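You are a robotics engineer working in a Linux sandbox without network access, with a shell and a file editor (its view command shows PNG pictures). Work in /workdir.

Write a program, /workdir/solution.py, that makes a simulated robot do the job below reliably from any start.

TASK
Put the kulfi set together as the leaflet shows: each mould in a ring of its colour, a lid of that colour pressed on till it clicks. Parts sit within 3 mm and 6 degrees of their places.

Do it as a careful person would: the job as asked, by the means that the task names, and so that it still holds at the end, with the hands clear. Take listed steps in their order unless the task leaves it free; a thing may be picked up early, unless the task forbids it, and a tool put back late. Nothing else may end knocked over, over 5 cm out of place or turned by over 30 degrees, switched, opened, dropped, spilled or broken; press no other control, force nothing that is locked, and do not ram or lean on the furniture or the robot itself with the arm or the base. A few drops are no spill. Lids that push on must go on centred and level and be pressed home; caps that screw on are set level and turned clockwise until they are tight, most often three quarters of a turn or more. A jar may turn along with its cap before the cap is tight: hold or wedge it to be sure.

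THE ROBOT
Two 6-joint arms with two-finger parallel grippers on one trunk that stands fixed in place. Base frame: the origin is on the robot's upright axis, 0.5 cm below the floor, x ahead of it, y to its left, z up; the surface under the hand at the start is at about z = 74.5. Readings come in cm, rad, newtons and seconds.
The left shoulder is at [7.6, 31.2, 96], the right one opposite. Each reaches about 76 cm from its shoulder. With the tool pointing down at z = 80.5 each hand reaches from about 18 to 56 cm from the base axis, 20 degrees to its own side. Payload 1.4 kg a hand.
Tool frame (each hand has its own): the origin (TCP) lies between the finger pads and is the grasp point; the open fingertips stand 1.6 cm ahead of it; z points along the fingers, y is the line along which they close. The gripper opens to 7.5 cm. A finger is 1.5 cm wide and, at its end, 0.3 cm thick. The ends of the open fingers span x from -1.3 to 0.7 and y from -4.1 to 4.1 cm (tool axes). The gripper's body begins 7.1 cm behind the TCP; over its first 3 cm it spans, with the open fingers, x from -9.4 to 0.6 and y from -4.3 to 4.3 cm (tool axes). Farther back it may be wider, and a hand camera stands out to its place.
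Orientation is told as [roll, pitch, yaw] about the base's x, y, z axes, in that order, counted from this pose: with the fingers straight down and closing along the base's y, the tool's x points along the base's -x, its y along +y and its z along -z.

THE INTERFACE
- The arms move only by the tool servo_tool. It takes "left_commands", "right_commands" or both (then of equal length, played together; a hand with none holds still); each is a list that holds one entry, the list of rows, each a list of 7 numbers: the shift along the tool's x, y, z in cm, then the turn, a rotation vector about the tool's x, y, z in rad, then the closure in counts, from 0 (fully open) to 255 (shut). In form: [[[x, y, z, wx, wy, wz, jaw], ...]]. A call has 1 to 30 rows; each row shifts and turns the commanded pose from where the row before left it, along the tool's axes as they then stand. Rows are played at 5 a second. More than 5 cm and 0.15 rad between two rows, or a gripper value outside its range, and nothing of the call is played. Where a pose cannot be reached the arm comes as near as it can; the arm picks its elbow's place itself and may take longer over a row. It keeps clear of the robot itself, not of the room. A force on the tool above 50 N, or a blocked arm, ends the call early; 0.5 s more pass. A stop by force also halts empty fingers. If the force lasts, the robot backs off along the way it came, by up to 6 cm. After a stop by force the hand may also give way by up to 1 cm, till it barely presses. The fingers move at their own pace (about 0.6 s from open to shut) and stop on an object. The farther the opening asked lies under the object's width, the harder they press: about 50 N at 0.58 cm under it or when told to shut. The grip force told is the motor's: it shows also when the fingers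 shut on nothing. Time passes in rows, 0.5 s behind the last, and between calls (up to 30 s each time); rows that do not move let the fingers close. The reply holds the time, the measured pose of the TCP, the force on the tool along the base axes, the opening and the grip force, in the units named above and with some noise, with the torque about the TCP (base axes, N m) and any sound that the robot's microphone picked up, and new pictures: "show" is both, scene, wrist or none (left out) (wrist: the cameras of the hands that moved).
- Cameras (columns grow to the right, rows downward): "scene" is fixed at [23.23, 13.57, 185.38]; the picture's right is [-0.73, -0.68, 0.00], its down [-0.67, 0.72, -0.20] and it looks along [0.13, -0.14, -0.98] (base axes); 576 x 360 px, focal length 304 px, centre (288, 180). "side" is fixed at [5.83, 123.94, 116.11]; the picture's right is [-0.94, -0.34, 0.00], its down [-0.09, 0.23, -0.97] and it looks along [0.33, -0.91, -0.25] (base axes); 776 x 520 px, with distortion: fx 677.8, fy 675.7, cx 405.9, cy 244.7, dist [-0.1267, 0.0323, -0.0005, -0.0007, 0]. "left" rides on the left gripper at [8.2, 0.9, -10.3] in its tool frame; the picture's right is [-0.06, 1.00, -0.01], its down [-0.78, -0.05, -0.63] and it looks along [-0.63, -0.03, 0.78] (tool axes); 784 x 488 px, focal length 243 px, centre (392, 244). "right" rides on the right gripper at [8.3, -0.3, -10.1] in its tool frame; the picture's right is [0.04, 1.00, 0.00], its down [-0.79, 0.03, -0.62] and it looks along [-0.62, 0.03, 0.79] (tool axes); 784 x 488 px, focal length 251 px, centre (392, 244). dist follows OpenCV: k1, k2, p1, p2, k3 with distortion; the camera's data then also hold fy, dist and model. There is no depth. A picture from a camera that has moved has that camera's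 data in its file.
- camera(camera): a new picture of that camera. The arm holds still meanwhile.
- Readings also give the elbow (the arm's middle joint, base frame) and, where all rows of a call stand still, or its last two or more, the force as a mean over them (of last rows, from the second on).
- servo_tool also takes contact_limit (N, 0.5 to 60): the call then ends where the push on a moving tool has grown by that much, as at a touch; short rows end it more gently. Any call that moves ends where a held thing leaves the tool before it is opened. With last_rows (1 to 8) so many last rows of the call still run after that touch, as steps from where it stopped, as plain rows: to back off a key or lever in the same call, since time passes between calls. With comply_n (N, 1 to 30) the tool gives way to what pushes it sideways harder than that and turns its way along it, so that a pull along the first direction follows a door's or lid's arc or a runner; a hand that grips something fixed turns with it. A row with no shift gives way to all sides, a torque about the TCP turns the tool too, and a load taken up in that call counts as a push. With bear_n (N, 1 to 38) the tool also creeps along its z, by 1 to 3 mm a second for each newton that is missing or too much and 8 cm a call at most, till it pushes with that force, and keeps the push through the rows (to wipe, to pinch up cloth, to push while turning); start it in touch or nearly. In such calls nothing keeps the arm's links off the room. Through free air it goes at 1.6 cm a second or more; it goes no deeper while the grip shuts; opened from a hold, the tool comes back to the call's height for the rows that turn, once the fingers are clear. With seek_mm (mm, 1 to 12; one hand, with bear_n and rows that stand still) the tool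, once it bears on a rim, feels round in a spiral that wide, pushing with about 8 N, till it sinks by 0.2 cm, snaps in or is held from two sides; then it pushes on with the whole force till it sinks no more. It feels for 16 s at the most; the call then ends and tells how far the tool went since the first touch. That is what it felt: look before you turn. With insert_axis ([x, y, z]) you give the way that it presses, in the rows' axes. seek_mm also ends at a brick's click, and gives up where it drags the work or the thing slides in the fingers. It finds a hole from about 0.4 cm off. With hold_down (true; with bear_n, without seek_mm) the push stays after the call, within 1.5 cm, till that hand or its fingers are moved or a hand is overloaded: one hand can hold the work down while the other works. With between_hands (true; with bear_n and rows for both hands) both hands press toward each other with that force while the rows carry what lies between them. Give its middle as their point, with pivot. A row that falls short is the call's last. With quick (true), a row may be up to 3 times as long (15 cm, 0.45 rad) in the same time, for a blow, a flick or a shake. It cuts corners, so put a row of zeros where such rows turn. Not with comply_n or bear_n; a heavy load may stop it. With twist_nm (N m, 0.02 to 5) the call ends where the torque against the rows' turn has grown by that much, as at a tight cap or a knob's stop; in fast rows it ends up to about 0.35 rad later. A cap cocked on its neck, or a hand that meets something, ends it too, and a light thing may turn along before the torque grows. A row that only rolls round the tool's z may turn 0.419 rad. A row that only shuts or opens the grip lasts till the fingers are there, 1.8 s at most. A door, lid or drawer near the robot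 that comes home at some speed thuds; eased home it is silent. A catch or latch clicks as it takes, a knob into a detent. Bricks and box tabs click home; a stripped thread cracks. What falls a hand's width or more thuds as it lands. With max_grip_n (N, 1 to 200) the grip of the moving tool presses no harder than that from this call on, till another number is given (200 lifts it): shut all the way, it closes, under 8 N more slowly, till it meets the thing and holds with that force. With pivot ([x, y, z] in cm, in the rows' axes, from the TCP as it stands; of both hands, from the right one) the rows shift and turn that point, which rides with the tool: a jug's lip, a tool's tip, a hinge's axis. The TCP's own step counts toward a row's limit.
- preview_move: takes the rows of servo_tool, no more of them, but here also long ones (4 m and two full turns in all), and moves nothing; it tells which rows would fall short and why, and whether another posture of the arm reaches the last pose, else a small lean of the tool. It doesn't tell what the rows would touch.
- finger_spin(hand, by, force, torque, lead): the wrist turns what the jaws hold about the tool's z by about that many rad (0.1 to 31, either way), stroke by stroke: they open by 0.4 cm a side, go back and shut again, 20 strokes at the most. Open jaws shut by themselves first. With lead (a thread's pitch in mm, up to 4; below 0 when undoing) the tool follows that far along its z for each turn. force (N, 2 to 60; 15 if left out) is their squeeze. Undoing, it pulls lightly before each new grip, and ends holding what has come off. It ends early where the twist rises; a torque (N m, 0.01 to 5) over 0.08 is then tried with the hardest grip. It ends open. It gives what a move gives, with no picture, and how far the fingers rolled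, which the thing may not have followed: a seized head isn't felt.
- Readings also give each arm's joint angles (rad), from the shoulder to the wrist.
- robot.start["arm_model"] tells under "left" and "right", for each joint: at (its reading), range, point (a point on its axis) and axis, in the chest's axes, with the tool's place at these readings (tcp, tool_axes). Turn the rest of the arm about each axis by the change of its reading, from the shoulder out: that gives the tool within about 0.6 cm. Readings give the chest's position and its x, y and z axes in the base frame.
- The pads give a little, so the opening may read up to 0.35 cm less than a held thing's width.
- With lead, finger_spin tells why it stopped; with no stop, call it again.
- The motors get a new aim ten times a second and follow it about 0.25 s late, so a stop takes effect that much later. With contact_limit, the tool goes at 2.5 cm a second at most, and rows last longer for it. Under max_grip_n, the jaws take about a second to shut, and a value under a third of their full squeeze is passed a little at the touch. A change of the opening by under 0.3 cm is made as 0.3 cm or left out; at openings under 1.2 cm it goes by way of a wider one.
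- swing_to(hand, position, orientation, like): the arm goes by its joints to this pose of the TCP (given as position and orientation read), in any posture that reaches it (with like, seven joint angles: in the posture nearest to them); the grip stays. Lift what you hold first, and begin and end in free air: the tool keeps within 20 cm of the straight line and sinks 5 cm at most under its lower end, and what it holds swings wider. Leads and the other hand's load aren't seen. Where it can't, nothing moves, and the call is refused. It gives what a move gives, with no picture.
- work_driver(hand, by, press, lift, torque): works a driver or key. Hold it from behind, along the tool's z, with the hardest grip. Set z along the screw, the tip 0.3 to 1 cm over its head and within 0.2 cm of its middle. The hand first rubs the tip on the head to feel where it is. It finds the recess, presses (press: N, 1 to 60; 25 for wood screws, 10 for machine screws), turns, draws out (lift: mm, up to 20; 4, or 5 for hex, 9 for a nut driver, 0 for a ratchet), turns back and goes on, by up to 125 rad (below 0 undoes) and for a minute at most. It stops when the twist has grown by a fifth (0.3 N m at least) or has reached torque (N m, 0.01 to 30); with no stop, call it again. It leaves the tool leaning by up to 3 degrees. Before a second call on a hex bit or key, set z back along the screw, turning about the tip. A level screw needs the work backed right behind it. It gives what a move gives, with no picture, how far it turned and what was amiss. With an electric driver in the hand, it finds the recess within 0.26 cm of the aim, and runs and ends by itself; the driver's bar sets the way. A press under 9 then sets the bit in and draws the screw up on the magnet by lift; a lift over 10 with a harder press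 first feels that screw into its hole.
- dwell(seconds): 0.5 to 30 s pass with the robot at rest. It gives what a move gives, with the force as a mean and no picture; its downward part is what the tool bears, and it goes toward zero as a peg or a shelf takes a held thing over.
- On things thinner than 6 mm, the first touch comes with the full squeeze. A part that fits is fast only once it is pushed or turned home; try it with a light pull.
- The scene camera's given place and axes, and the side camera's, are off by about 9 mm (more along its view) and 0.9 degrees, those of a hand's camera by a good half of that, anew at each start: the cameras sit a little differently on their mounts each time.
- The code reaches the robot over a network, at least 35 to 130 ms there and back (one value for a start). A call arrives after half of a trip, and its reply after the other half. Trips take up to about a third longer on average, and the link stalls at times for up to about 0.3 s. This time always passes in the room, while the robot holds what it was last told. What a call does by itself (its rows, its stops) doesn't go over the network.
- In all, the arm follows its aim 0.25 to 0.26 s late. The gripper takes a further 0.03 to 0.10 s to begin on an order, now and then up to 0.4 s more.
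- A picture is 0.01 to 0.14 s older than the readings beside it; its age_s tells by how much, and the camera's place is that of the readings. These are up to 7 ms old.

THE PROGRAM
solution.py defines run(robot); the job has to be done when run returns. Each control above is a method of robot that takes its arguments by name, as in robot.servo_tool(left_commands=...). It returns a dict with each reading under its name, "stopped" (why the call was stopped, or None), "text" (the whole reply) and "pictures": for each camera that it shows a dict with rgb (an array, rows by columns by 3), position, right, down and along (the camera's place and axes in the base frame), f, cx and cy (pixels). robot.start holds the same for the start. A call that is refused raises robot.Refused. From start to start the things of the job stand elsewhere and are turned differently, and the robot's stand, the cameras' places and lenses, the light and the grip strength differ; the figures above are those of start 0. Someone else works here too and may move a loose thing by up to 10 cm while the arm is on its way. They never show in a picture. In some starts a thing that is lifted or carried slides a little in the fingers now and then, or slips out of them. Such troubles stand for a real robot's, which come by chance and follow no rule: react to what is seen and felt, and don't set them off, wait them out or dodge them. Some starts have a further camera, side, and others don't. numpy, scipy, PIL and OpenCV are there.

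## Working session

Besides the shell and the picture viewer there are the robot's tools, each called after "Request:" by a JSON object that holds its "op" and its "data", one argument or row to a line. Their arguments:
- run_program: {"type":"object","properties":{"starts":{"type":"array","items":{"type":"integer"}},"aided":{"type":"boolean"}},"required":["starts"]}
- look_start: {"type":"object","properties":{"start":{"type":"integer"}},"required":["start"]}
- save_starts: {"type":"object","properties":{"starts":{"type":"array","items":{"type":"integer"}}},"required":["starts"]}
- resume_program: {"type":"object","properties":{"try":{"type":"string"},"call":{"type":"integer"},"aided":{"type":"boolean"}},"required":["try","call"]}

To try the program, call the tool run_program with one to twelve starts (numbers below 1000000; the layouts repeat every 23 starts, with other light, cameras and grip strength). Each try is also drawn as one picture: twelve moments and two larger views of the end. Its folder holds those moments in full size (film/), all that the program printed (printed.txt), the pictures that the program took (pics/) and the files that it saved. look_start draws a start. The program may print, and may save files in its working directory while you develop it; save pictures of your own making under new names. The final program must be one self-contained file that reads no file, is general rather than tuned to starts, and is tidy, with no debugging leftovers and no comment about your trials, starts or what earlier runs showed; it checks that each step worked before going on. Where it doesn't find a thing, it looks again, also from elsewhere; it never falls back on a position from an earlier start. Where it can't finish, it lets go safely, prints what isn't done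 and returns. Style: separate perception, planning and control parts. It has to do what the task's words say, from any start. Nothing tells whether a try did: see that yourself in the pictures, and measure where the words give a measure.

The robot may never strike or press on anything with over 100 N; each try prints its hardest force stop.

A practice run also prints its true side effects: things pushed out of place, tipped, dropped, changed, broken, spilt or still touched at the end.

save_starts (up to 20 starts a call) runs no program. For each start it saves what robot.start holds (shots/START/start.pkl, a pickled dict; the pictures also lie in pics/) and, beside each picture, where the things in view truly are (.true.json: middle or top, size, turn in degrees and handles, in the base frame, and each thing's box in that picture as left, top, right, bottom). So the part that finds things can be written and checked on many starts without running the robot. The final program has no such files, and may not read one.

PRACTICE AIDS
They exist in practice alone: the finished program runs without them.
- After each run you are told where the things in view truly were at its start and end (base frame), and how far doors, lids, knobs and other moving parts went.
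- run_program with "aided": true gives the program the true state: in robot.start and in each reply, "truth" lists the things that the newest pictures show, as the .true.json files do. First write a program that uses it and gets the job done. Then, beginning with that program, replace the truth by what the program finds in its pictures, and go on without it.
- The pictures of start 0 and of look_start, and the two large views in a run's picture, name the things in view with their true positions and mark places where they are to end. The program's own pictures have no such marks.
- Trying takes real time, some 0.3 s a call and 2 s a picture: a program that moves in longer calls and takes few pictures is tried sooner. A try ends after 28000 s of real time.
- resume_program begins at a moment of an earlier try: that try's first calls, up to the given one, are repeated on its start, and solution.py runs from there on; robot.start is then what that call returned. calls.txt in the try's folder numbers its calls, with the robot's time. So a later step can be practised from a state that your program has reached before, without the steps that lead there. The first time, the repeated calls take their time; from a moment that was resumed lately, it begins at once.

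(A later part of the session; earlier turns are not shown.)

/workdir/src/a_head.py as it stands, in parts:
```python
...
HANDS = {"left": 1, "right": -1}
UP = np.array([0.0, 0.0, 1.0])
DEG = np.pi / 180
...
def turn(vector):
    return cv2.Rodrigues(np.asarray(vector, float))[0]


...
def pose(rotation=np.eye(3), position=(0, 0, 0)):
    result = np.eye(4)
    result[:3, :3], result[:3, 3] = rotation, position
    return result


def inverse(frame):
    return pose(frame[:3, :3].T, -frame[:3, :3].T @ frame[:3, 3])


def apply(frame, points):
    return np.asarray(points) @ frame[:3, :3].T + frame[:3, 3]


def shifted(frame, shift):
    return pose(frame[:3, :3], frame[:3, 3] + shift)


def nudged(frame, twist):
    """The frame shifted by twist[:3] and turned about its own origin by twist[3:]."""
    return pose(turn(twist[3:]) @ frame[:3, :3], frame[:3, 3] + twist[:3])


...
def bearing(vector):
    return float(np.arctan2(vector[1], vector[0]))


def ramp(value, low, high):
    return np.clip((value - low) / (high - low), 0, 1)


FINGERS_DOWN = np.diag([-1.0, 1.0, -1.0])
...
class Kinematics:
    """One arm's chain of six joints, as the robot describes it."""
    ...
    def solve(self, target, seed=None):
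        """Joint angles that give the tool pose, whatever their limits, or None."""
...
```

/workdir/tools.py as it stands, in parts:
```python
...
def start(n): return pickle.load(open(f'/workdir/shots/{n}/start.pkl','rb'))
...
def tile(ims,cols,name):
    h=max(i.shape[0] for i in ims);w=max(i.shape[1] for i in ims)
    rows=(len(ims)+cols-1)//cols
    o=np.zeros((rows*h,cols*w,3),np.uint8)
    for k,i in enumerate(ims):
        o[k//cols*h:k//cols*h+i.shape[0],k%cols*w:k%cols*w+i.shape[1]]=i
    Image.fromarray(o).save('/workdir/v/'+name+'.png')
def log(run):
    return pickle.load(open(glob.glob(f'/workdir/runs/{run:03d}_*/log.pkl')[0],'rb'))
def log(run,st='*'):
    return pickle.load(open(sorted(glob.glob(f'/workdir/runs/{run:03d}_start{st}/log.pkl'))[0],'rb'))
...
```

```bash
cd /workdir && cat exp/e4.py && cat > src/b_world.py <<'E'


# ======================================================================================
# World model
# ======================================================================================

# Hue, half width of the hue band, least saturation.
COLOURS = {"pink": (338, 22, 0.22), "yellow": (42, 13, 0.56), "green": (122, 30, 0.26)}

# The set's proportions; its size is measured at each start.
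STAND_HALF = np.array([11.0, 7.0])
STAND_HEIGHT = 4.5
RING_PITCH = 6.984
MOULD_HEIGHT, MOULD_RADIUS = 8.716, 2.197
LID_HEIGHT, LID_RADIUS, LID_SKIRT, KNOB_RADIUS = 2.765, 2.525, 1.055, 0.715
SEAT_HEIGHT = {"mould": 0.73, "lid": MOULD_HEIGHT - 0.8}

# Convex bodies of revolution, each a list of (radius, height).
PROFILES = {
    "ring": [[(2.887, STAND_HEIGHT - 0.09), (2.887, STAND_HEIGHT)]],
    "mould": [[(1.35, 0), (1.85, 3.6), (MOULD_RADIUS, 6.844), (MOULD_RADIUS, MOULD_HEIGHT)]],
    "lid": [[(LID_RADIUS, 0), (LID_RADIUS, LID_SKIRT)],
            [(KNOB_RADIUS, LID_SKIRT), (KNOB_RADIUS, LID_HEIGHT)]],
}
RING_PLACES = [RING_PITCH * np.array([column, row]) for column in (-1, 0, 1) for row in (0.5, -0.5)]
PARTS_PER_COLOUR = 2

# A finger's outline as its camera sees it, in tool axes, y counted outward from the pad.
FINGER_EDGE = np.array([[-2.65, 0.03, -0.7], [-0.64, -0.02, 1.45], [0.35, 0.02, 1.55],
                        [0.44, 0.26, 1.6], [0.49, 0.73, -1.24], [0.56, 1.94, -4.3]])
FINGER_ROOT = np.array([[1.4, 0, -6.8], [1.0, 2.4, -6.8], [0.7, 2.4, -5.5], [-6.5, 0, -6.8]])

TABLE_GUESS = 74.5
WORK_AREA = np.array([[20.0, -66.0], [86.0, 70.0]])


class Node:
    """A frame that hangs on another one. A fit may move it by basis @ slack, in its own axes."""

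    def __init__(self, rest, parent=None):
        self.rest, self.parent = rest, parent
        self.basis, self.slack = np.zeros((6, 6)), np.zeros(6)

    @property
    def frame(self):
        twist = self.basis @ self.slack
        own = self.rest @ pose(turn(twist[3:]), twist[:3])
        return own if self.parent is None else self.parent.frame @ own

    @property
    def place(self):
        return self.frame[:3, 3]

    def lineage(self):
        return [self] + (self.parent.lineage() if self.parent else [])

    def loosen(self, doubts):
        """Go back to rest, and allow three shifts and three turns of about these sizes."""
        self.basis, self.slack = np.diag(np.asarray(doubts, float)), np.zeros(6)
        return self

    def hang(self, parent, frame=None):
        """Come to rest on a parent, at the given pose or else at the present one."""
        frame = self.frame if frame is None else frame
        self.parent, self.slack = parent, np.zeros_like(self.slack)
        self.rest = frame if parent is None else inverse(parent.frame) @ frame
        return self

    def settle(self):
        return self.hang(self.parent)


class Body(Node):
    """A ring, mould or lid. Its z is its axis; its origin is its foot, for a ring on the table."""

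    def __init__(self, kind, colour, rest, parent):
        super().__init__(rest, parent)
        self.kind, self.colour = kind, colour
        self.clicked = False

    def __str__(self):
        return f"{self.colour} {self.kind}"

    @property
    def seated(self):
        return isinstance(self.parent, Body)


class World:
    """Where everything is believed to be."""

    def __init__(self):
        self.scale = 1.0
        self.table = Node(pose(position=UP * TABLE_GUESS))
        self.stand = Node(pose(), self.table)
        self.bodies = []
        self.clutter = None

    @property
    def level(self):
        return self.table.place[2]

    def of(self, kind, colour=None):
        return [b for b in self.bodies if b.kind == kind and colour in (None, b.colour)]

    def load_of(self, node):
        return next((b for b in self.bodies if b.parent is node), None)

    def loose(self):
        return [b for b in self.bodies if b.parent is self.table]

    def missing(self):
        return [(kind, colour) for kind in ("mould", "lid") for colour in COLOURS
                if len(self.of(kind, colour)) < PARTS_PER_COLOUR]

    def forget(self, body):
        self.bodies = [b for b in self.bodies if body not in b.lineage()]

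    def seat(self, kind):
        """Where a part of this kind rests, seen from the ring or mould that carries it."""
        return pose(position=UP * SEAT_HEIGHT[kind] * self.scale)

    def profiles(self, body):
        """The body's convex pieces, without what is hidden inside the stand."""
        first = int(body.kind == "mould" and body.seated)
        return [np.array(profile[first:]) * self.scale for profile in PROFILES[body.kind]]

    def stand_corners(self):
        corners = [(*(STAND_HALF * signs), z) for signs in itertools.product((-1, 1), repeat=2)
                   for z in (0, STAND_HEIGHT)]
        return apply(self.stand.frame, np.array(corners) * self.scale)

    def resize(self, scale):
        for body in self.bodies:
            if self.stand in body.lineage():
                body.rest[:3, 3] *= scale / self.scale
        self.scale = scale


def grid_over(area, step):
    """The centres of square cells over a rectangle, indexed by x and then y."""
    return np.stack(np.meshgrid(*(np.arange(low, high, step) for low, high in area.T),
                                indexing="ij"), axis=-1)


def lathe(profile, count=64):
    angles = np.arange(count) * 2 * np.pi / count
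    circle = np.column_stack([np.cos(angles), np.sin(angles), np.zeros(count)])
    return np.concatenate([circle * radius + UP * height for radius, height in profile])


def on_finger(points, side, width):
    return (points + [0, width / 2, 0]) * [1, side, 1]
E
cat > src/c_see.py <<'E'


# ======================================================================================
# Perception: pictures and edges
# ======================================================================================

def unit(vectors):
    return vectors / np.maximum(np.linalg.norm(vectors, axis=-1, keepdims=True), 1e-9)


def sample(image, pixels):
    """The image's values at any array of (column, row) places; zero outside of it."""
    flat = np.clip(pixels.reshape(-1, 2), -9, 9999).astype(np.float32)
    count = len(flat)
    padded = np.resize(flat, (count // 512 + 1, 512, 2))
    values = cv2.remap(image, padded, None, cv2.INTER_LINEAR)
    return values.reshape(-1, *image.shape[2:])[:count].reshape(*pixels.shape[:-1], *image.shape[2:])


def camera_pose(picture):
    axes = np.column_stack([picture["right"], picture["down"], picture["along"]])
    return pose(Rotation.from_matrix(axes).as_matrix(), picture["position"])


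class Shot:
    """A picture, its camera's pose, and how much each pixel looks like each of the set's colours.

    The camera hangs on a carrier node, which is what a fit corrects.
    """

    def __init__(self, picture, carrier, mount=pose()):
        self.carrier, self.mount = carrier, mount
        self.focal = picture["f"]
        self.centre = np.array([picture["cx"], picture["cy"]]) - 0.5
        rgb = np.asarray(picture["rgb"], np.float32) / 255
        pixels = rgb[::4, ::4].reshape(-1, 3)
        grey = pixels[(pixels.min(1) > 0.72 * pixels.max(1)) & (pixels.max(1) > 0.12)]
        cast = np.median(grey / grey.mean(1, keepdims=True), axis=0) if len(grey) else 1
        self.rgb = rgb / cast
        hue, saturation, value = cv2.split(
            cv2.cvtColor(cv2.GaussianBlur(self.rgb, (0, 0), 0.7), cv2.COLOR_RGB2HSV))
        saturation = saturation * value / (value + 0.02)
        self.likeness = {
            colour: (ramp(-abs((hue - middle + 180) % 360 - 180), -band - 4, -band + 4)
                     * ramp(saturation, least - 0.08, least + 0.08)).astype(np.float32)
            for colour, (middle, band, least) in COLOURS.items()}
        self.clear = np.zeros(hue.shape, np.float32)
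        self.clear[3:-3, 3:-3] = 1

    @property
    def frame(self):
        return self.carrier.frame @ self.mount

    def pixels(self, seen):
        return self.centre + self.focal * seen[..., :2] / np.maximum(seen[..., 2:], 1e-3)

    def project(self, points):
        return self.pixels(apply(inverse(self.frame), points))

    def blot(self, mask, points, margin=1):
        """Set the mask to zero where the points' convex hull shows."""
        seen = apply(inverse(self.frame), points)
        if seen[:, 2].min() > 1:
            hull = cv2.convexHull(np.round(self.pixels(seen)).astype(np.int32))
            cv2.fillConvexPoly(mask, hull, 0)
            if margin:
                cv2.polylines(mask, [hull], True, 0, 2 * margin)

    def hide_gripper(self, width):
        body = np.array(list(itertools.product((-9.4, 1.4), (-6.2, 6.2), (-6.5, -12))))
        fingers = [on_finger(np.vstack([FINGER_EDGE, FINGER_ROOT]), side, width) for side in (-1, 1)]
        for points in (body, *fingers):
            self.blot(self.clear, apply(self.carrier.frame, points), margin=3)


def find_edges(likeness, rgb, pixels, normals, reach):
    """How far along each normal the likeness steps down, and whether it does so at all."""
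    steps = np.arange(-reach - 3, reach + 3.01, 0.5)
    lines = sample(likeness, pixels[:, None] + steps[:, None] * normals[:, None])
    kernel = np.float32([[1, 1, 1, 1, 1, 0.5, 0, -0.5, -1, -1, -1, -1, -1]]) / 5.5
    drops, steps = cv2.filter2D(lines, -1, kernel)[:, 6:-6], steps[6:-6]
    best = np.argmax(drops * (1 - 0.4 * (steps / reach) ** 2), axis=1)
    offsets, found = steps[best], drops[np.arange(len(best)), best] > 0.5
    fine = np.arange(-2.5, 2.51, 0.25)
    for _ in range(2):
        lines = sample(rgb, pixels[:, None] + (offsets[:, None] + fine)[..., None] * normals[:, None])
        contrast = lines[:, :3].mean(1) - lines[:, -3:].mean(1)
        slope = np.maximum(np.einsum("nkc,nc->nk", -np.diff(lines, axis=1), contrast), 0) ** 2
        offsets = offsets + slope @ (fine[1:] - 0.125) / (slope.sum(1) + 1e-12)
    return offsets, found


@dataclass
class Outline:
    """Points along the part of a piece's outline that should show as an edge."""
    body: Body
    points: np.ndarray
    pixels: np.ndarray
    normals: np.ndarray


COMPASS = lathe([(1, 0)], 24)[:, :2]


def trace(points, seen, pixels, spacing=3.0):
    """Evenly spaced points and outward normals round the points' convex hull in a picture."""
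    first = cv2.convexHull(pixels.astype(np.float32), returnPoints=False)[:, 0]
    second = np.roll(first, -1)
    sides = pixels[second] - pixels[first]
    lengths = np.linalg.norm(sides, axis=1) + 1e-9
    starts = np.r_[0, np.cumsum(lengths)]
    stops = np.linspace(0, starts[-1], int(np.clip(starts[-1] / spacing, 16, 160)), endpoint=False)
    side = np.searchsorted(starts, stops, "right") - 1
    a, b, share = first[side], second[side], (stops - starts[side]) / lengths[side]
    share = share * seen[a, 2] / (share * seen[a, 2] + (1 - share) * seen[b, 2])
    return points[a] + share[:, None] * (points[b] - points[a]), unit(sides[side, ::-1] * [1, -1])


def outlines(world, shot):
    """The edges that the shot should show: not hidden, and not against the body's own colour."""
    camera = shot.frame
    to_camera = inverse(camera)
    pieces = []
    for body in world.bodies:
        frame = body.frame
        distance = 0 if body.parent is shot.carrier else np.linalg.norm((frame - camera)[:2, 3])
        for profile in world.profiles(body):
            points = apply(frame, lathe(profile))
            seen = apply(to_camera, points)
            if seen[:, 2].min() > 2:
                pixels = shot.pixels(seen)
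                pieces.append((body, distance, (pixels @ COMPASS.T).max(0), points, seen, pixels))
    beside_stand = shot.clear.copy()
    shot.blot(beside_stand, world.stand_corners())
    stand_distance = np.linalg.norm((world.stand.place - camera[:3, 3])[:2])
    result = []
    for body, distance, extent, *projected in pieces:
        points, normals = trace(*projected)
        pixels = shot.pixels(apply(to_camera, points))
        behind_stand = body.parent is world.table and distance > stand_distance
        shows = sample(beside_stand if behind_stand else shot.clear, pixels) > 0.99
        covers = [e for b, d, e, *_ in pieces
                  if e is not extent and (b.colour == body.colour or d < distance)]
        if covers and shows.any():
            shows &= ((pixels @ COMPASS.T)[:, None] > np.array(covers) + 2).any(2).all(1)
        if shows.any():
            result.append(Outline(body, points[shows], pixels[shows], normals[shows]))
    return result


def measure(shot, outline, reach):
    return find_edges(shot.likeness[outline.body.colour], shot.rgb,
                      outline.pixels, outline.normals, reach)


def evidence(world, shots):
    """For each body and the stand: how many of its edge points are met, and how many should be."""
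    counts = {node: np.zeros(2) for node in (*world.bodies, world.stand)}
    for shot in shots:
        for outline in outlines(world, shot):
            offsets, found = measure(shot, outline, 3)
            tally = [np.sum(found & (abs(offsets) < 1.5)), len(found)]
            counts[outline.body] += tally
            if world.stand in outline.body.lineage():
                counts[world.stand] += tally
    return counts


def confirmed(count):
    return count[1] >= 10 and count[0] > 0.55 * count[1]


def refuted(count):
    return count[1] >= 20 and count[0] < 0.3 * count[1]


# ======================================================================================
# Perception: fitting the world to pictures
# ======================================================================================

def best_twist(score, doubts, rounds=4, tries=400):
    """Random search for the twist that scores best; the score takes turn matrices and shifts."""
    random, best = np.random.default_rng(0), np.zeros(6)
    for shrink in 0.5 ** np.arange(rounds):
        twists = best + shrink * np.asarray(doubts) * random.normal(size=(tries, 6))
        twists[0] = best
        scores = score(Rotation.from_rotvec(twists[:, 3:]).as_matrix(), twists[:, None, :3])
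        best = twists[np.argmax(scores)]
    return best


def align(world, shot, doubts, rounds=3):
    """Roughly move a shot's carrier so that the bodies' outlines fall on their colours."""
    camera, to_carrier = shot.frame, inverse(shot.carrier.frame)
    probes = {}
    for outline in outlines(world, shot):
        if outline.body.parent is not shot.carrier:
            outward = 0.4 * outline.normals[::3] @ camera[:3, :2].T
            pair = np.stack([outline.points[::3] - outward, outline.points[::3] + outward], axis=1)
            probes.setdefault(outline.body.colour, []).append(apply(to_carrier, pair.reshape(-1, 3)))

    def score(turns, shifts):
        total = np.zeros(len(turns))
        for colour, points in probes.items():
            seen = apply(inverse(shot.mount), (np.concatenate(points) - shifts) @ turns)
            values = sample(shot.likeness[colour], shot.pixels(seen))
            total += (values[:, ::2] * (1.3 - values[:, 1::2])).sum(1)
        return total

    twist = best_twist(score, doubts, rounds)
    shot.carrier.slack += np.linalg.lstsq(shot.carrier.basis, twist, rcond=None)[0]


def adjust(world, shots, nodes, reaches, scale_doubt=0.0):
    """Move the given nodes, and perhaps the set's size, till the outlines lie on the edges."""
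    slacks = list({id(node.slack): node.slack for node in nodes}.values())
    ends = np.cumsum([len(slack) for slack in slacks])
    columns = {id(slack): np.arange(end - len(slack), end) for slack, end in zip(slacks, ends)}
    size = ends[-1] + 1
    for reach in reaches:
        noise = max(0.6, reach / 3)
        normal = np.eye(size)
        pull = -np.concatenate([*slacks, [(world.scale - 1) / scale_doubt if scale_doubt else 0]])
        for shot in shots:
            camera = shot.frame
            for outline in outlines(world, shot):
                offsets, found = measure(shot, outline, reach)
                seen = apply(inverse(camera), outline.points)
                depthward = -(outline.normals * seen[:, :2]).sum(1) / seen[:, 2]
                gradient = (np.column_stack([outline.normals, depthward])
                            * shot.focal / seen[:, 2:]) @ camera[:3, :3].T
                lineage = outline.body.lineage()
                anchor = world.stand if world.stand in lineage else outline.body
                growth = (outline.points - anchor.place) * scale_doubt / world.scale
                blocks, where = [(gradient * growth).sum(1, keepdims=True)], [[size - 1]]
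                for node in set(lineage) ^ set(shot.carrier.lineage()):
                    if id(node.slack) in columns:
                        frame = node.frame
                        push = gradient @ frame[:3, :3] * (1 if node in lineage else -1)
                        lever = apply(inverse(frame), outline.points)
                        blocks.append(np.hstack([push, np.cross(lever, push)]) @ node.basis)
                        where.append(columns[id(node.slack)])
                jacobian, where = np.hstack(blocks), np.concatenate(where)
                weights = found / (noise + offsets ** 2 / (4 * noise)) ** 2
                normal[np.ix_(where, where)] += jacobian.T @ (jacobian * weights[:, None])
                pull[where] += jacobian.T @ (weights * offsets)
        step = np.linalg.solve(normal, pull)
        for slack in slacks:
            slack += step[columns[id(slack)]]
        world.resize(world.scale + step[-1] * scale_doubt)


def find_mount(pictures, told, width):
    """The hand camera's true pose in the tool's axes, from where the fingers show in its pictures."""
    shade = np.mean([np.log(np.asarray(p["rgb"], np.float32).mean(2) + 8) for p in pictures], axis=0)
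    soft, brightness = cv2.GaussianBlur(shade, (0, 0), 2), np.dstack([np.exp(shade)] * 3)
    lens = Shot(pictures[0], None)
    along = np.concatenate([i + np.arange(1, n) / n for i, n in enumerate((15, 5, 3, 9, 11))])
    points, ahead = (
        np.concatenate([on_finger(np.column_stack(
            [np.interp(along + side * lead, np.arange(6), c) for c in FINGER_EDGE.T]), side, width)
            for side in (-1, 1)]) for lead in (0, 0.02))

    def view(mount):
        pixels = lens.pixels(apply(inverse(mount), points))
        return pixels, unit((lens.pixels(apply(inverse(mount), ahead)) - pixels)[:, ::-1] * [1, -1])

    def contrast(_, shifts):
        pixels, outward = lens.pixels(apply(inverse(told), points - shifts)), 3 * view(told)[1]
        return (sample(soft, pixels + outward) - sample(soft, pixels - outward)).mean(1)

    doubts = np.array([0.5] * 3 + [0.5 * DEG] * 3)
    twist = best_twist(contrast, [0.6] * 3 + [0] * 3, tries=1500)
    for reach in (5, 3, 2, 2, 2):
        pixels, normals = view(nudged(told, twist))
        offsets, found = find_edges(-2 * shade, brightness, pixels, normals, reach)
        jacobian = np.column_stack([((view(nudged(told, twist + step))[0] - pixels) * normals).sum(1)
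                                    for step in 1e-4 * np.eye(6)]) / 1e-4
        weights = found / (0.4 + offsets ** 2 / reach ** 2) ** 2
        twist = twist + np.linalg.solve(
            jacobian.T @ (jacobian * weights[:, None]) + np.diag(doubts ** -2),
            jacobian.T @ (weights * offsets) - twist * doubts ** -2)
    return nudged(told, twist)


# ======================================================================================
# Perception: finding things
# ======================================================================================

SEARCH_STEP = 0.5
SEARCH_GRID = grid_over(WORK_AREA, SEARCH_STEP)
PROBE_COMPASS = lathe([(1, 0)], 12)[:, :2]


def shape_scores(shots, masks, colour, profile, origins, axes):
    """How well a coloured body of revolution explains the shots at each of many poses, up to 1."""
    radii, heights = profile.T
    axes = np.broadcast_to(axes, origins.shape)[:, None]
    total, count = np.zeros(len(origins)), np.full(len(origins), 3.0)
    for shot, mask in zip(shots, masks):
        camera = shot.frame
        rays = origins + axes[:, 0] * heights.mean() - camera[:3, 3]
        across = unit(np.cross(rays, axes[:, 0] + 1e-3))
        outward = PROBE_COMPASS @ np.stack([across, unit(np.cross(rays, across))], axis=1)
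        axial = (outward * axes).sum(2, keepdims=True)
        radial = outward - axial * axes
        rim = np.argmax(axial * heights + np.linalg.norm(radial, axis=2, keepdims=True) * radii, axis=2)
        edge = origins[:, None] + heights[rim, None] * axes + radii[rim, None] * unit(radial)
        margin = np.maximum(0.42, 1.5 * np.linalg.norm(rays, axis=1) / shot.focal)[:, None, None]
        inside, outside = shot.project(edge - margin * outward), shot.project(edge + margin * outward)
        weights = sample(mask, inside) * sample(mask, outside)
        likeness = shot.likeness[colour]
        total += (weights * (sample(likeness, inside) - sample(likeness, outside))).sum(1)
        count += weights.sum(1)
    return total / count


def score_map(world, shots, masks, colour, profile, rest=pose()):
    """The shape's score in each cell of the table, lying as rest says."""
    cells = np.dstack([SEARCH_GRID, np.full(SEARCH_GRID.shape[:2], world.level)])
    middles = cells + apply(rest, UP * profile[:, 1].mean())
    votes, voters = 0, 0
    for shot in shots:
        pixels = shot.project(middles)
        nearby = cv2.dilate(shot.likeness[colour], np.ones((15, 15), np.uint8))
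        votes, voters = votes + sample(nearby, pixels), voters + sample(shot.clear, pixels)
    likely = votes > 0.4 * voters + 0.1
    scores = np.zeros(likely.shape, np.float32)
    if likely.any():
        scores[likely] = shape_scores(shots, masks, colour, profile,
                                      cells[likely] + rest[:3, 3], rest[:3, 2])
    return scores


def find_stand(world, shots):
    """Search the table for the pattern of rings, with whatever is known to sit in them."""
    masks, rings = [shot.clear for shot in shots], world.of("ring")

    def ring_map(colour, ring=None):
        stack = [(r, z + (b.place - ring.place)[2]) for b in world.bodies if ring in b.lineage()
                 for r, z in world.profiles(b)[0]] or PROFILES["ring"][0]
        scores = score_map(world, shots, masks, colour, np.array(stack))
        return cv2.GaussianBlur(np.maximum(scores, 0), (0, 0), 0.7)

    if rings:
        layouts, scales = [[(r.colour, ring_map(r.colour, r)) for r in rings]], [world.scale]
    else:
        maps = [(colour, ring_map(colour)) for colour in COLOURS]
        layouts = [[column for column in order for _ in range(PARTS_PER_COLOUR)]
                   for order in itertools.permutations(maps)]
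        scales = [0.93, 1.0, 1.07]
    near_rings = ndimage.maximum_filter(np.max([m for _, m in layouts[0]], axis=0), 17) > 0.2
    cells = np.argwhere(near_rings)
    if not len(cells):
        return False
    best = (0,)
    yaws = bearing(world.stand.frame[:, 0]) if rings else -90 * DEG
    for layout, scale, yaw in itertools.product(layouts, scales, yaws + np.arange(-90, 90, 4) * DEG):
        offsets = np.array(RING_PLACES) @ turn(UP * yaw)[:2, :2].T * scale / SEARCH_STEP
        scores = np.mean([sample(scores, (cells + offset)[:, ::-1])
                          for (_, scores), offset in zip(layout, offsets)], axis=0)
        if scores.max() > best[0]:
            best = (scores.max(), layout, scale, yaw, SEARCH_GRID[tuple(cells[scores.argmax()])])
    if best[0] < 0.25:
        return False
    _, layout, world.scale, yaw, place = best
    world.stand.hang(world.table, pose(turn(UP * yaw), [*place, world.level]))
    if not rings:
        world.bodies += [Body("ring", colour, pose(position=[*spot * world.scale, 0]), world.stand)
                         for (colour, _), spot in zip(layout, RING_PLACES)]
    return True


def resting_poses(world, kind, toppled):
    """The ways in which a part can lie on the table."""
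    if not toppled:
        return [pose()]
    headings = [turn(UP * angle * DEG) for angle in range(0, 360, 15)]
    if kind == "mould":
        (foot, _), _, (wide, shoulder), _ = PROFILES["mould"][0]
        leans = [np.pi / 2 - np.arctan2(wide - foot, shoulder)]
    else:
        leans = [np.pi - np.arctan2(LID_HEIGHT - LID_SKIRT, LID_RADIUS - KNOB_RADIUS)]
    turns = [turn([0, np.pi, 0])] + [h @ turn([0, lean, 0]) for h in headings for lean in leans]
    points = np.concatenate([lathe(profile) for profile in PROFILES[kind]]) * world.scale
    return [pose(rotation, -UP * (points @ rotation[2]).min()) for rotation in turns]


def find_parts(world, shots, toppled=False):
    """Add the missing parts that the shots show, on the table or in their seats, clearest first."""
    def unexplained():
        masks = [shot.clear.copy() for shot in shots]
        for shot, mask in zip(shots, masks):
            for body in world.bodies:
                for profile in world.profiles(body):
                    shot.blot(mask, apply(body.frame, lathe(profile, 16)), margin=0)
        return masks

    def score(body):
        frame = body.frame
        return shape_scores(shots, masks, body.colour, world.profiles(body)[0],
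                            frame[None, :3, 3], frame[:3, 2])[0]

    def has_room(body):
        inside = abs(apply(inverse(world.stand.frame), body.place)[:2]) < STAND_HALF * world.scale
        return not inside.all() and all(np.linalg.norm((b.place - body.place)[:2]) > 3
                                        for b in world.loose())

    masks, candidates = unexplained(), []
    for kind, colour in world.missing():
        profile = np.array(PROFILES[kind][0]) * world.scale
        for rest in resting_poses(world, kind, toppled):
            scores = score_map(world, shots, masks, colour, profile, rest)
            peaks = (scores > 0.3) & (scores == ndimage.maximum_filter(scores, 7))
            candidates += [Body(kind, colour, shifted(rest, [*cell, 0]), world.table)
                           for cell in SEARCH_GRID[peaks]]
    found = []
    while True:
        wanted = world.missing()
        candidates = [c for c in candidates if (c.kind, c.colour) in wanted and has_room(c)]
        scores = [score(candidate) for candidate in candidates]
        if not candidates or max(scores) < 0.5:
            return found
        found.append(candidates[int(np.argmax(scores))])
        found[-1].score = sorted(scores)[::-1]
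        world.bodies.append(found[-1])
        masks = unexplained()
E
cat > lib.py <<'E'
import glob,os,sys
os.environ['OMP_NUM_THREADS']='1';os.environ['OPENBLAS_NUM_THREADS']='1'
for f in sorted(glob.glob('/workdir/src/*.py')): exec(compile(open(f).read(),f,'exec'))
from tools import *
np.set_printoptions(precision=2,suppress=True,linewidth=200)
def tool(r,h): return pose(Rotation.from_euler('xyz',r[h+'_orientation']).as_matrix()@FINGERS_DOWN,r[h+'_position'])
def draw(world,shot,k=2,flip=False):
    im=cv2.resize((shot.rgb*(0.6+0.4*shot.clear[...,None])*255).clip(0,255).astype(np.uint8),None,fx=k,fy=k)
    for o in outlines(world,shot):
        d,ok=measure(shot,o,3)
        for p,g in zip(o.pixels,ok&(abs(d)<1.5)): cv2.circle(im,tuple(((p+.5)*k*16-8).astype(int).tolist()),18,(0,255,255) if g else (255,0,0),-1,cv2.LINE_AA,4)
    return im[::-1,::-1] if flip else im
E
cat > exp/s1.py <<'E'
import sys; sys.path[:0]=['/workdir']
from lib import *
import time
def basis(K,T):
    q=K.solve(T);_,J=K.jacobian(q);R=T[:3,:3]
    B=np.hstack([J*np.array(JO)*DEG,J[:,1:4]*(-J[2,1:4])/30*SAG*DEG,np.eye(6)[:,:3]*BASE])
    B=np.vstack([R.T@B[:3],R.T@B[3:]])
    return np.hstack([B,np.diag([.1]*3+[.5*DEG]*3)])
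JO=[1,1,1,2,2,2];SAG=1;BASE=.15
for st in (1,5,8,10,11,15,21,25):
    t0=time.time()
    L=log(8,st);S=L[0][2];W=World();sp=L[3][2]['pictures']['scene']
    sc=Shot(sp,Node(camera_pose(sp)).loosen([.6,.6,1.2]+[.6*DEG]*3));shots=[sc];nodes=[sc.carrier];th={}
    for h in HANDS:
        K=Kinematics(S,h);R=[L[i][2] for i in (4,5,6,7)]
        M=find_mount([r['pictures'][h] for r in R+[S]],inverse(tool(S,h))@camera_pose(S['pictures'][h]),7.5)
        th[h]=np.zeros(18)
        for r in R:
            n=Node(tool(r,h));n.basis=basis(K,n.rest);n.slack=th[h];j=Node(pose(),n).loosen([.08]*3+[.25*DEG]*3)
            s=Shot(r['pictures'][h],j,M);s.hide_gripper(7.5);shots.append(s);nodes+=[n,j]
    t1=time.time();ok=find_stand(W,[sc]);t2=time.time()
    nodes+=[W.table.loosen([0,0,1,0,0,0]),W.stand.loosen([3,3,0,0,0,.3])]
    adjust(W,[sc],nodes,(3,2,2),.05)
    for s in shots[1:]: align(W,s,[.7]*3+[3*DEG]*3,5)
    t3=time.time();adjust(W,shots,nodes,(6,5,4,3,2),.05);t4=time.time()
    F=find_parts(W,shots);t5=time.time()
    nodes+=[b.loosen([2,2,0,0,0,0]) for b in F]
    adjust(W,shots,nodes,(5,4,3,2,2),.05)
    ev=evidence(W,shots)
    T=L[3][2]['truth'];ts=[t for t in T if t['name']=='kulfi stand'][0]
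    A=np.array([b.place[:2] for b in F]);Bt=np.array([min((t['centre'][:2] for t in T if t['name']=={'mould':'kulfi mould','lid':'mould lid'}[b.kind]),key=lambda c:np.linalg.norm(c-b.place[:2])) for b in F])
    a=(A-A.mean(0))@[1,1j];b=(Bt-Bt.mean(0))@[1,1j];z=(a@b.conj())/(b@b.conj())
    print(st,ok,len(F),'s',round(W.scale,4),round(ts['size'][0]/22,4),'z',round(W.level-ts['foot_top_z'][0],2),'shift',(A-Bt).mean(0),'scale',abs(z).round(4),'res',abs(a-z*b).max().round(2),'t',np.diff([t0,t1,t2,t3,t4,t5,time.time()]))
    print('  scores',np.array([b.score[0] for b in F]),np.array(F[-1].score[1:3]),'ev',min(c[0]/c[1] for c in ev.values()).round(2))
    Jt=np.array([s.carrier.basis@s.carrier.slack for s in shots[1:]])/([1]*3+[DEG]*3)
    print('  jit',Jt.std(0),sc.carrier.slack);print('  ',th['left']);print('  ',th['right'])
    if st==5: tile([draw(W,s,1) for s in shots[:4]],2,'a')
E
python exp/s1.py
```

```text
def run(robot):
    b=Bot(robot);rng=np.random.default_rng(1);D=[]
    def send(h,C,n,still=0):
        rows=b.rows(b.cmd[h],C,0,3.,n)+[[0]*7]*still;b.cmd[h]=C.copy()
        b.last=robot.servo_tool(**{h+'_commands':[rows]})
    for h,sg in(('left',1),('right',-1)):
        K=Kin(robot.start,h)
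        for p,tl in(([36,8*sg,86],15),([48,2*sg,86],22),([55,0*sg,86],38)):
            send(h,at(h,np.array(p)+[0,0,8],tl),None)
            for mode in range(4):
              for k in range(2):
                T=at(h,p+rng.normal(size=3)*[1,1,0],tl)
                A=T.copy();A[2,3]+=6;send(h,A,None);A[2,3]-=3;send(h,A,2)
                o=[]
                for it in range(9):
                    P=b.pose(h);e=(T-P)[:3,3];e[2]=-.3
                    if mode==3:e[:2]*=.6
                    C=b.cmd[h].copy();C[:3,3]+=e
                    if mode>=1:
                        q=np.array(b.last[h+'_joint angles'])[J6];qc=K.ik(b.cmd[h],q);J=K.fk(q)[1]
                        qc[[0,2,3]]+=np.linalg.solve(J[:3,[0,2,3]],e);C=K.fk(qc)[0]
                    send(h,C,3 if mode==2 else 1)
                    o.append((b.pose(h)-T)[:3,3])
                D.append((h,p,mode,np.array(o)))
        send(h,at(h,[45,10*sg,98],15),None);send(h,at(h,[28,35*sg,100],0),None)
    pickle.dump(D,open('log.pkl','wb'))
1 True 12 s 0.9734 0.9773 z 0.04 shift [ 0.96 -0.89] scale 0.9983 res 0.08 t [0.43 0.41 0.12 0.18 0.97 0.67]
  scores [0.95 0.92 0.88 0.87 0.85 0.93 0.83 0.81 0.78 0.73 0.71 0.69] [] ev 0.74
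  jit [0.04 0.03 0.03 0.16 0.11 0.1 ] [ 0.53 -0.76  0.23 -0.57  1.29  2.75]
   [ 1.57  0.22 -0.14 -1.47  1.02 -0.05 -0.15 -0.59 -0.4  -1.11 -0.72 -0.43  0.95 -0.28  0.06  0.12 -0.65  0.12]
   [-0.66  0.7  -0.15  0.37  0.83  0.38 -0.3  -0.19 -0.06  0.84  0.67  0.53 -0.36  0.59 -0.25 -0.11 -0.27 -0.13]
5 True 12 s 1.0612 1.0682 z 0.17 shift [0.56 0.44] scale 0.9943 res 0.07 t [0.35 0.42 0.13 0.19 0.98 0.73]
  scores [0.92 0.91 0.9  0.87 0.89 0.86 0.91 0.82 0.79 0.9  0.75 0.91] [] ev 0.89
  jit [0.03 0.04 0.04 0.15 0.11 0.09] [ 0.13 -1.61  0.79  0.36 -0.28 -2.58]
   [-1.05  0.54  0.09  0.12 -0.65 -1.95 -0.19 -0.38 -0.16  0.94 -0.67  0.2  -0.56 -0.57  0.07 -0.06 -0.83  0.71]
   [ 0.1   0.28  0.06 -1.14 -0.39  1.08 -0.23 -0.55 -0.12 -1.14  0.32 -0.22  1.04  0.25 -0.19 -0.24 -0.17  0.18]
8 True 12 s 0.9445 0.95 z -0.41 shift [ 0.97 -0.82] scale 1.0005 res 0.08 t [0.36 0.4  0.13 0.21 0.89 0.72]
  scores [0.94 0.93 0.91 0.87 0.87 0.81 0.81 0.76 0.74 0.83 0.73 0.83] [] ev 0.82
  jit [0.04 0.05 0.05 0.15 0.07 0.12] [-1.38 -1.29 -0.3  -1.23 -1.    1.85]
   [ 1.08  0.1   0.02 -1.53  0.29 -0.81  0.16 -0.03 -0.07 -0.89 -0.69 -0.19  0.86 -0.66 -0.12 -0.19 -0.4   0.45]
   [-0.59  0.24  0.17  0.23  1.26  0.55  0.08  0.38  0.09  0.97  1.19  0.2  -0.38  1.22 -0.06  0.18 -1.13 -0.33]
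10 True 12 s 0.9976 1.0 z -0.22 shift [-0.33  0.83] scale 1.0022 res 0.11 t [0.36 0.48 0.13 0.2  1.07 0.72]
  scores [0.88 0.88 0.87 0.86 0.81 0.84 0.82 0.8  0.76 0.73 0.63 0.62] [] ev 0.84
  jit [0.06 0.06 0.03 0.16 0.1  0.14] [ 0.26 -0.51  0.65  0.3  -0.2  -1.95]
   [-1.22 -0.33  0.37  1.4  -0.01  0.38  0.18  0.47  0.07  0.81 -0.   -0.28 -0.07  0.09  0.25  0.45 -0.17 -0.13]
   [ 1.21  0.85 -0.01 -0.06  0.76  0.55 -0.42 -0.01  0.   -0.78  0.1   0.32  0.83  0.11 -0.52 -0.08 -1.16  0.09]
11 True 12 s 0.955 0.9636 z 0.04 shift [-0.39  0.11] scale 0.9947 res 0.09 t [0.35 0.42 0.13 0.21 0.95 0.74]
  scores [0.94 0.94 0.91 0.93 0.91 0.9  0.89 0.93 0.84 0.83 0.82 0.81] [] ev 0.9
  jit [0.02 0.05 0.04 0.2  0.12 0.13] [ 0.61  0.62  0.51 -1.47 -0.45  1.3 ]
   [-0.43  0.61  0.44  0.57 -0.23  0.51 -0.34  0.13 -0.34  0.02 -0.06  0.14  0.3   0.01 -0.11  0.05 -1.95 -0.13]
   [ 0.19  0.24  0.28  0.58  0.09  0.7  -0.03 -0.16 -0.16  0.16  0.12  0.05  0.04  0.17  0.02  0.02 -0.6   0.11]
15 True 12 s 0.9606 0.9727 z 0.21 shift [-0.18  0.28] scale 0.9967 res 0.1 t [0.35 0.44 0.12 0.21 1.02 0.69]
  scores [0.92 0.92 0.91 0.93 0.91 0.87 0.86 0.79 0.75 0.73 0.81 0.62] [] ev 0.86
  jit [0.04 0.05 0.04 0.16 0.08 0.11] [ 0.48 -0.24  0.45 -0.72  0.72 -1.98]
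   [-1.46  0.12  0.18  0.83 -1.38 -0.45 -0.05 -0.01  0.09  0.66 -0.26  0.05 -0.36 -0.3   0.09 -0.04 -0.51  0.23]
   [ 0.32 -0.44 -0.38  0.14  0.16 -0.02  0.5   0.05  0.28 -0.58  0.39  0.13  0.57  0.66 -0.38 -0.52 -0.5  -0.26]
21 True 11 s 0.978 0.9773 z -0.16 shift [ 0.56 -1.19] scale 1.0025 res 0.15 t [0.34 0.44 0.13 0.2  1.05 0.69]
  scores [0.95 0.92 0.9  0.89 0.95 0.94 0.86 0.84 0.81 0.76 0.67] [0.49 0.33] ev 0.78
  jit [0.03 0.03 0.04 0.15 0.05 0.09] [ 0.13 -0.46 -0.11  1.73  0.44  2.58]
   [ 1.91  0.07 -0.39 -1.45  0.88 -0.81  0.04 -0.04 -0.15 -1.2  -0.4  -0.2   1.11 -0.15 -0.19  0.32 -0.59  0.26]
   [-1.26  0.57  0.26  1.02  0.53  0.28 -0.3   0.11 -0.12  0.96  0.59  0.29 -0.5   0.53 -0.   -0.12 -0.31 -0.13]
25 True 12 s 1.0356 1.0409 z -0.02 shift [ 0.44 -0.06] scale 0.9973 res 0.09 t [0.35 0.4  0.13 0.19 0.97 0.69]
  scores [0.94 0.93 0.91 0.9  0.92 0.88 0.91 0.9  0.86 0.85 0.84 0.79] [] ev 0.89
  jit [0.02 0.04 0.05 0.16 0.11 0.15] [-0.11 -1.4   1.18 -0.82 -0.27  0.58]
   [-0.12  0.76 -0.17 -0.28 -0.22 -0.3  -0.28 -0.15 -0.12 -0.31 -0.05  0.13  0.59  0.07 -0.24  0.12 -1.11  0.05]
   [-0.44  0.72  0.46 -0.01 -0.43  0.13 -0.42 -0.31 -0.29  0.38  0.29 -0.03 -0.06  0.16  0.07  0.01 -1.08 -0.03]
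```

```bash
cd /workdir && sed -i 's/JO=\[1,1,1,2,2,2\];SAG=1;BASE=.15/JO=[2,1,1,2,2,2];SAG=1;BASE=.03/; s/if st==5: tile(\[draw(W,s,1) for s in shots\[:4\]\],2,.a.)/if st==21: tile([draw(W,shots[i],1) for i in (0,2,6,8)],2,"a")/' exp/s1.py && python exp/s1.py
```

```text
1 True 12 s 0.975 0.9773 z -0.09 shift [ 1.11 -1.13] scale 0.9999 res 0.08 t [0.48 0.43 0.12 0.19 0.99 0.68]
  scores [0.95 0.93 0.88 0.88 0.86 0.93 0.83 0.81 0.81 0.75 0.72 0.7 ] [] ev 0.74
  jit [0.04 0.04 0.03 0.17 0.11 0.1 ] [ 0.77 -0.7   0.17 -0.53  1.38  3.26]
   [ 0.98  0.23  0.   -1.61  1.04  0.01 -0.13 -0.46 -0.44 -0.22 -0.18 -0.1   0.91 -0.45  0.13  0.13 -0.67  0.17]
   [-0.47  0.79 -0.22  0.36  0.83  0.41 -0.34 -0.18 -0.04  0.15  0.18  0.12 -0.3   0.77 -0.33 -0.1  -0.24 -0.19]
5 True 12 s 1.0626 1.0682 z 0.06 shift [0.59 0.7 ] scale 0.9956 res 0.07 t [0.37 0.43 0.13 0.2  1.02 0.74]
  scores [0.92 0.92 0.92 0.9  0.9  0.92 0.9  0.82 0.9  0.89 0.8  0.69] [] ev 0.89
  jit [0.04 0.04 0.04 0.15 0.11 0.09] [ 0.23 -1.83  0.83  0.4  -0.42 -3.01]
   [-0.66  0.61  0.09  0.07 -0.66 -1.93 -0.21 -0.33 -0.16  0.2  -0.17  0.05 -0.57 -0.74  0.04 -0.08 -0.82  0.77]
   [ 0.21  0.28  0.16 -1.23 -0.38  1.11 -0.21 -0.46 -0.12 -0.25  0.1  -0.05  1.11  0.39 -0.19 -0.23 -0.18  0.13]
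8 True 12 s 0.9467 0.95 z -0.57 shift [ 1.1  -1.04] scale 1.0028 res 0.09 t [0.38 0.4  0.13 0.21 0.91 0.73]
  scores [0.93 0.92 0.91 0.91 0.83 0.82 0.8  0.77 0.87 0.74 0.81 0.7 ] [] ev 0.83
  jit [0.05 0.05 0.06 0.15 0.07 0.12] [-1.71 -1.22 -0.38 -1.28 -0.98  2.25]
   [ 0.71  0.13  0.14 -1.65  0.3  -0.75  0.16  0.07 -0.08 -0.2  -0.18 -0.05  0.91 -0.87 -0.11 -0.17 -0.41  0.52]
   [-0.39  0.37  0.16  0.16  1.26  0.6   0.04  0.43  0.09  0.2   0.3   0.05 -0.38  1.48 -0.1   0.21 -1.11 -0.42]
10 True 12 s 0.9977 1.0 z -0.23 shift [-0.35  1.03] scale 1.0024 res 0.11 t [0.38 0.5  0.14 0.21 1.1  0.73]
  scores [0.87 0.86 0.87 0.86 0.85 0.78 0.83 0.82 0.77 0.73 0.61 0.56] [] ev 0.84
  jit [0.06 0.06 0.03 0.16 0.1  0.14] [ 0.3  -0.35  0.61  0.26 -0.26 -2.32]
   [-0.74 -0.36  0.44  1.36 -0.02  0.37  0.2   0.51  0.08  0.15 -0.01 -0.07 -0.01  0.07  0.26  0.42 -0.19 -0.12]
   [ 0.74  0.87 -0.07 -0.03  0.78  0.56 -0.43 -0.03 -0.01 -0.14  0.02  0.08  0.76  0.12 -0.53 -0.09 -1.14  0.09]
11 True 12 s 0.9552 0.9636 z 0.02 shift [-0.4   0.11] scale 0.9949 res 0.09 t [0.36 0.43 0.14 0.22 0.99 0.74]
  scores [0.94 0.93 0.9  0.93 0.91 0.89 0.89 0.87 0.84 0.83 0.82 0.82] [] ev 0.89
  jit [0.02 0.05 0.04 0.2  0.11 0.14] [ 0.61  0.64  0.51 -1.47 -0.45  1.3 ]
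   [-0.22  0.61  0.43  0.57 -0.24  0.51 -0.33  0.13 -0.33 -0.01 -0.02  0.03  0.36 -0.03 -0.13  0.05 -1.94 -0.12]
   [ 0.1   0.24  0.29  0.56  0.1   0.71 -0.02 -0.15 -0.18  0.04  0.03  0.01 -0.    0.23  0.03  0.02 -0.59  0.09]
15 True 12 s 0.9615 0.9727 z 0.12 shift [-0.18  0.45] scale 0.9976 res 0.1 t [0.36 0.46 0.13 0.23 1.07 0.76]
  scores [0.94 0.91 0.91 0.87 0.93 0.89 0.85 0.79 0.73 0.75 0.75 0.64] [] ev 0.86
  jit [0.04 0.05 0.04 0.16 0.07 0.11] [ 0.51 -0.07  0.39 -0.74  0.64 -2.31]
   [-0.85  0.12  0.22  0.77 -1.39 -0.45 -0.04  0.03  0.1   0.1  -0.08  0.   -0.24 -0.39  0.06 -0.05 -0.52  0.26]
   [ 0.28 -0.38 -0.38  0.1   0.17  0.01  0.48  0.08  0.28 -0.09  0.1   0.03  0.49  0.79 -0.38 -0.51 -0.48 -0.3 ]
21 True 11 s 0.9791 0.9773 z -0.26 shift [ 0.62 -1.52] scale 1.0037 res 0.15 t [0.36 0.46 0.14 0.22 1.12 0.71]
  scores [0.92 0.91 0.91 0.88 0.87 0.89 0.94 0.83 0.82 0.76 0.87] [0.49 0.34] ev 0.79
  jit [0.03 0.03 0.04 0.15 0.05 0.09] [ 0.2  -0.73 -0.08  1.78  0.59  3.12]
   [ 1.18  0.08 -0.3  -1.54  0.9  -0.76  0.05  0.05 -0.19 -0.21 -0.11 -0.04  0.99 -0.29 -0.12  0.33 -0.6   0.3 ]
   [-0.81  0.6   0.26  1.01  0.52  0.29 -0.31  0.13 -0.09  0.15  0.15  0.06 -0.36  0.64 -0.07 -0.1  -0.31 -0.17]
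25 True 12 s 1.0364 1.0409 z -0.08 shift [ 0.5  -0.14] scale 0.998 res 0.09 t [0.34 0.39 0.13 0.2  1.   0.71]
  scores [0.94 0.93 0.91 0.91 0.91 0.88 0.88 0.88 0.86 0.88 0.84 0.79] [] ev 0.89
  jit [0.02 0.04 0.05 0.16 0.11 0.15] [-0.16 -1.48  1.17 -0.84 -0.3   0.72]
   [-0.02  0.78 -0.16 -0.31 -0.22 -0.3  -0.28 -0.11 -0.1  -0.07 -0.01  0.03  0.62  0.04 -0.27  0.12 -1.1   0.06]
   [-0.26  0.75  0.48 -0.06 -0.43  0.13 -0.42 -0.26 -0.29  0.09  0.07 -0.01 -0.08  0.2   0.08  0.01 -1.08 -0.04]
```

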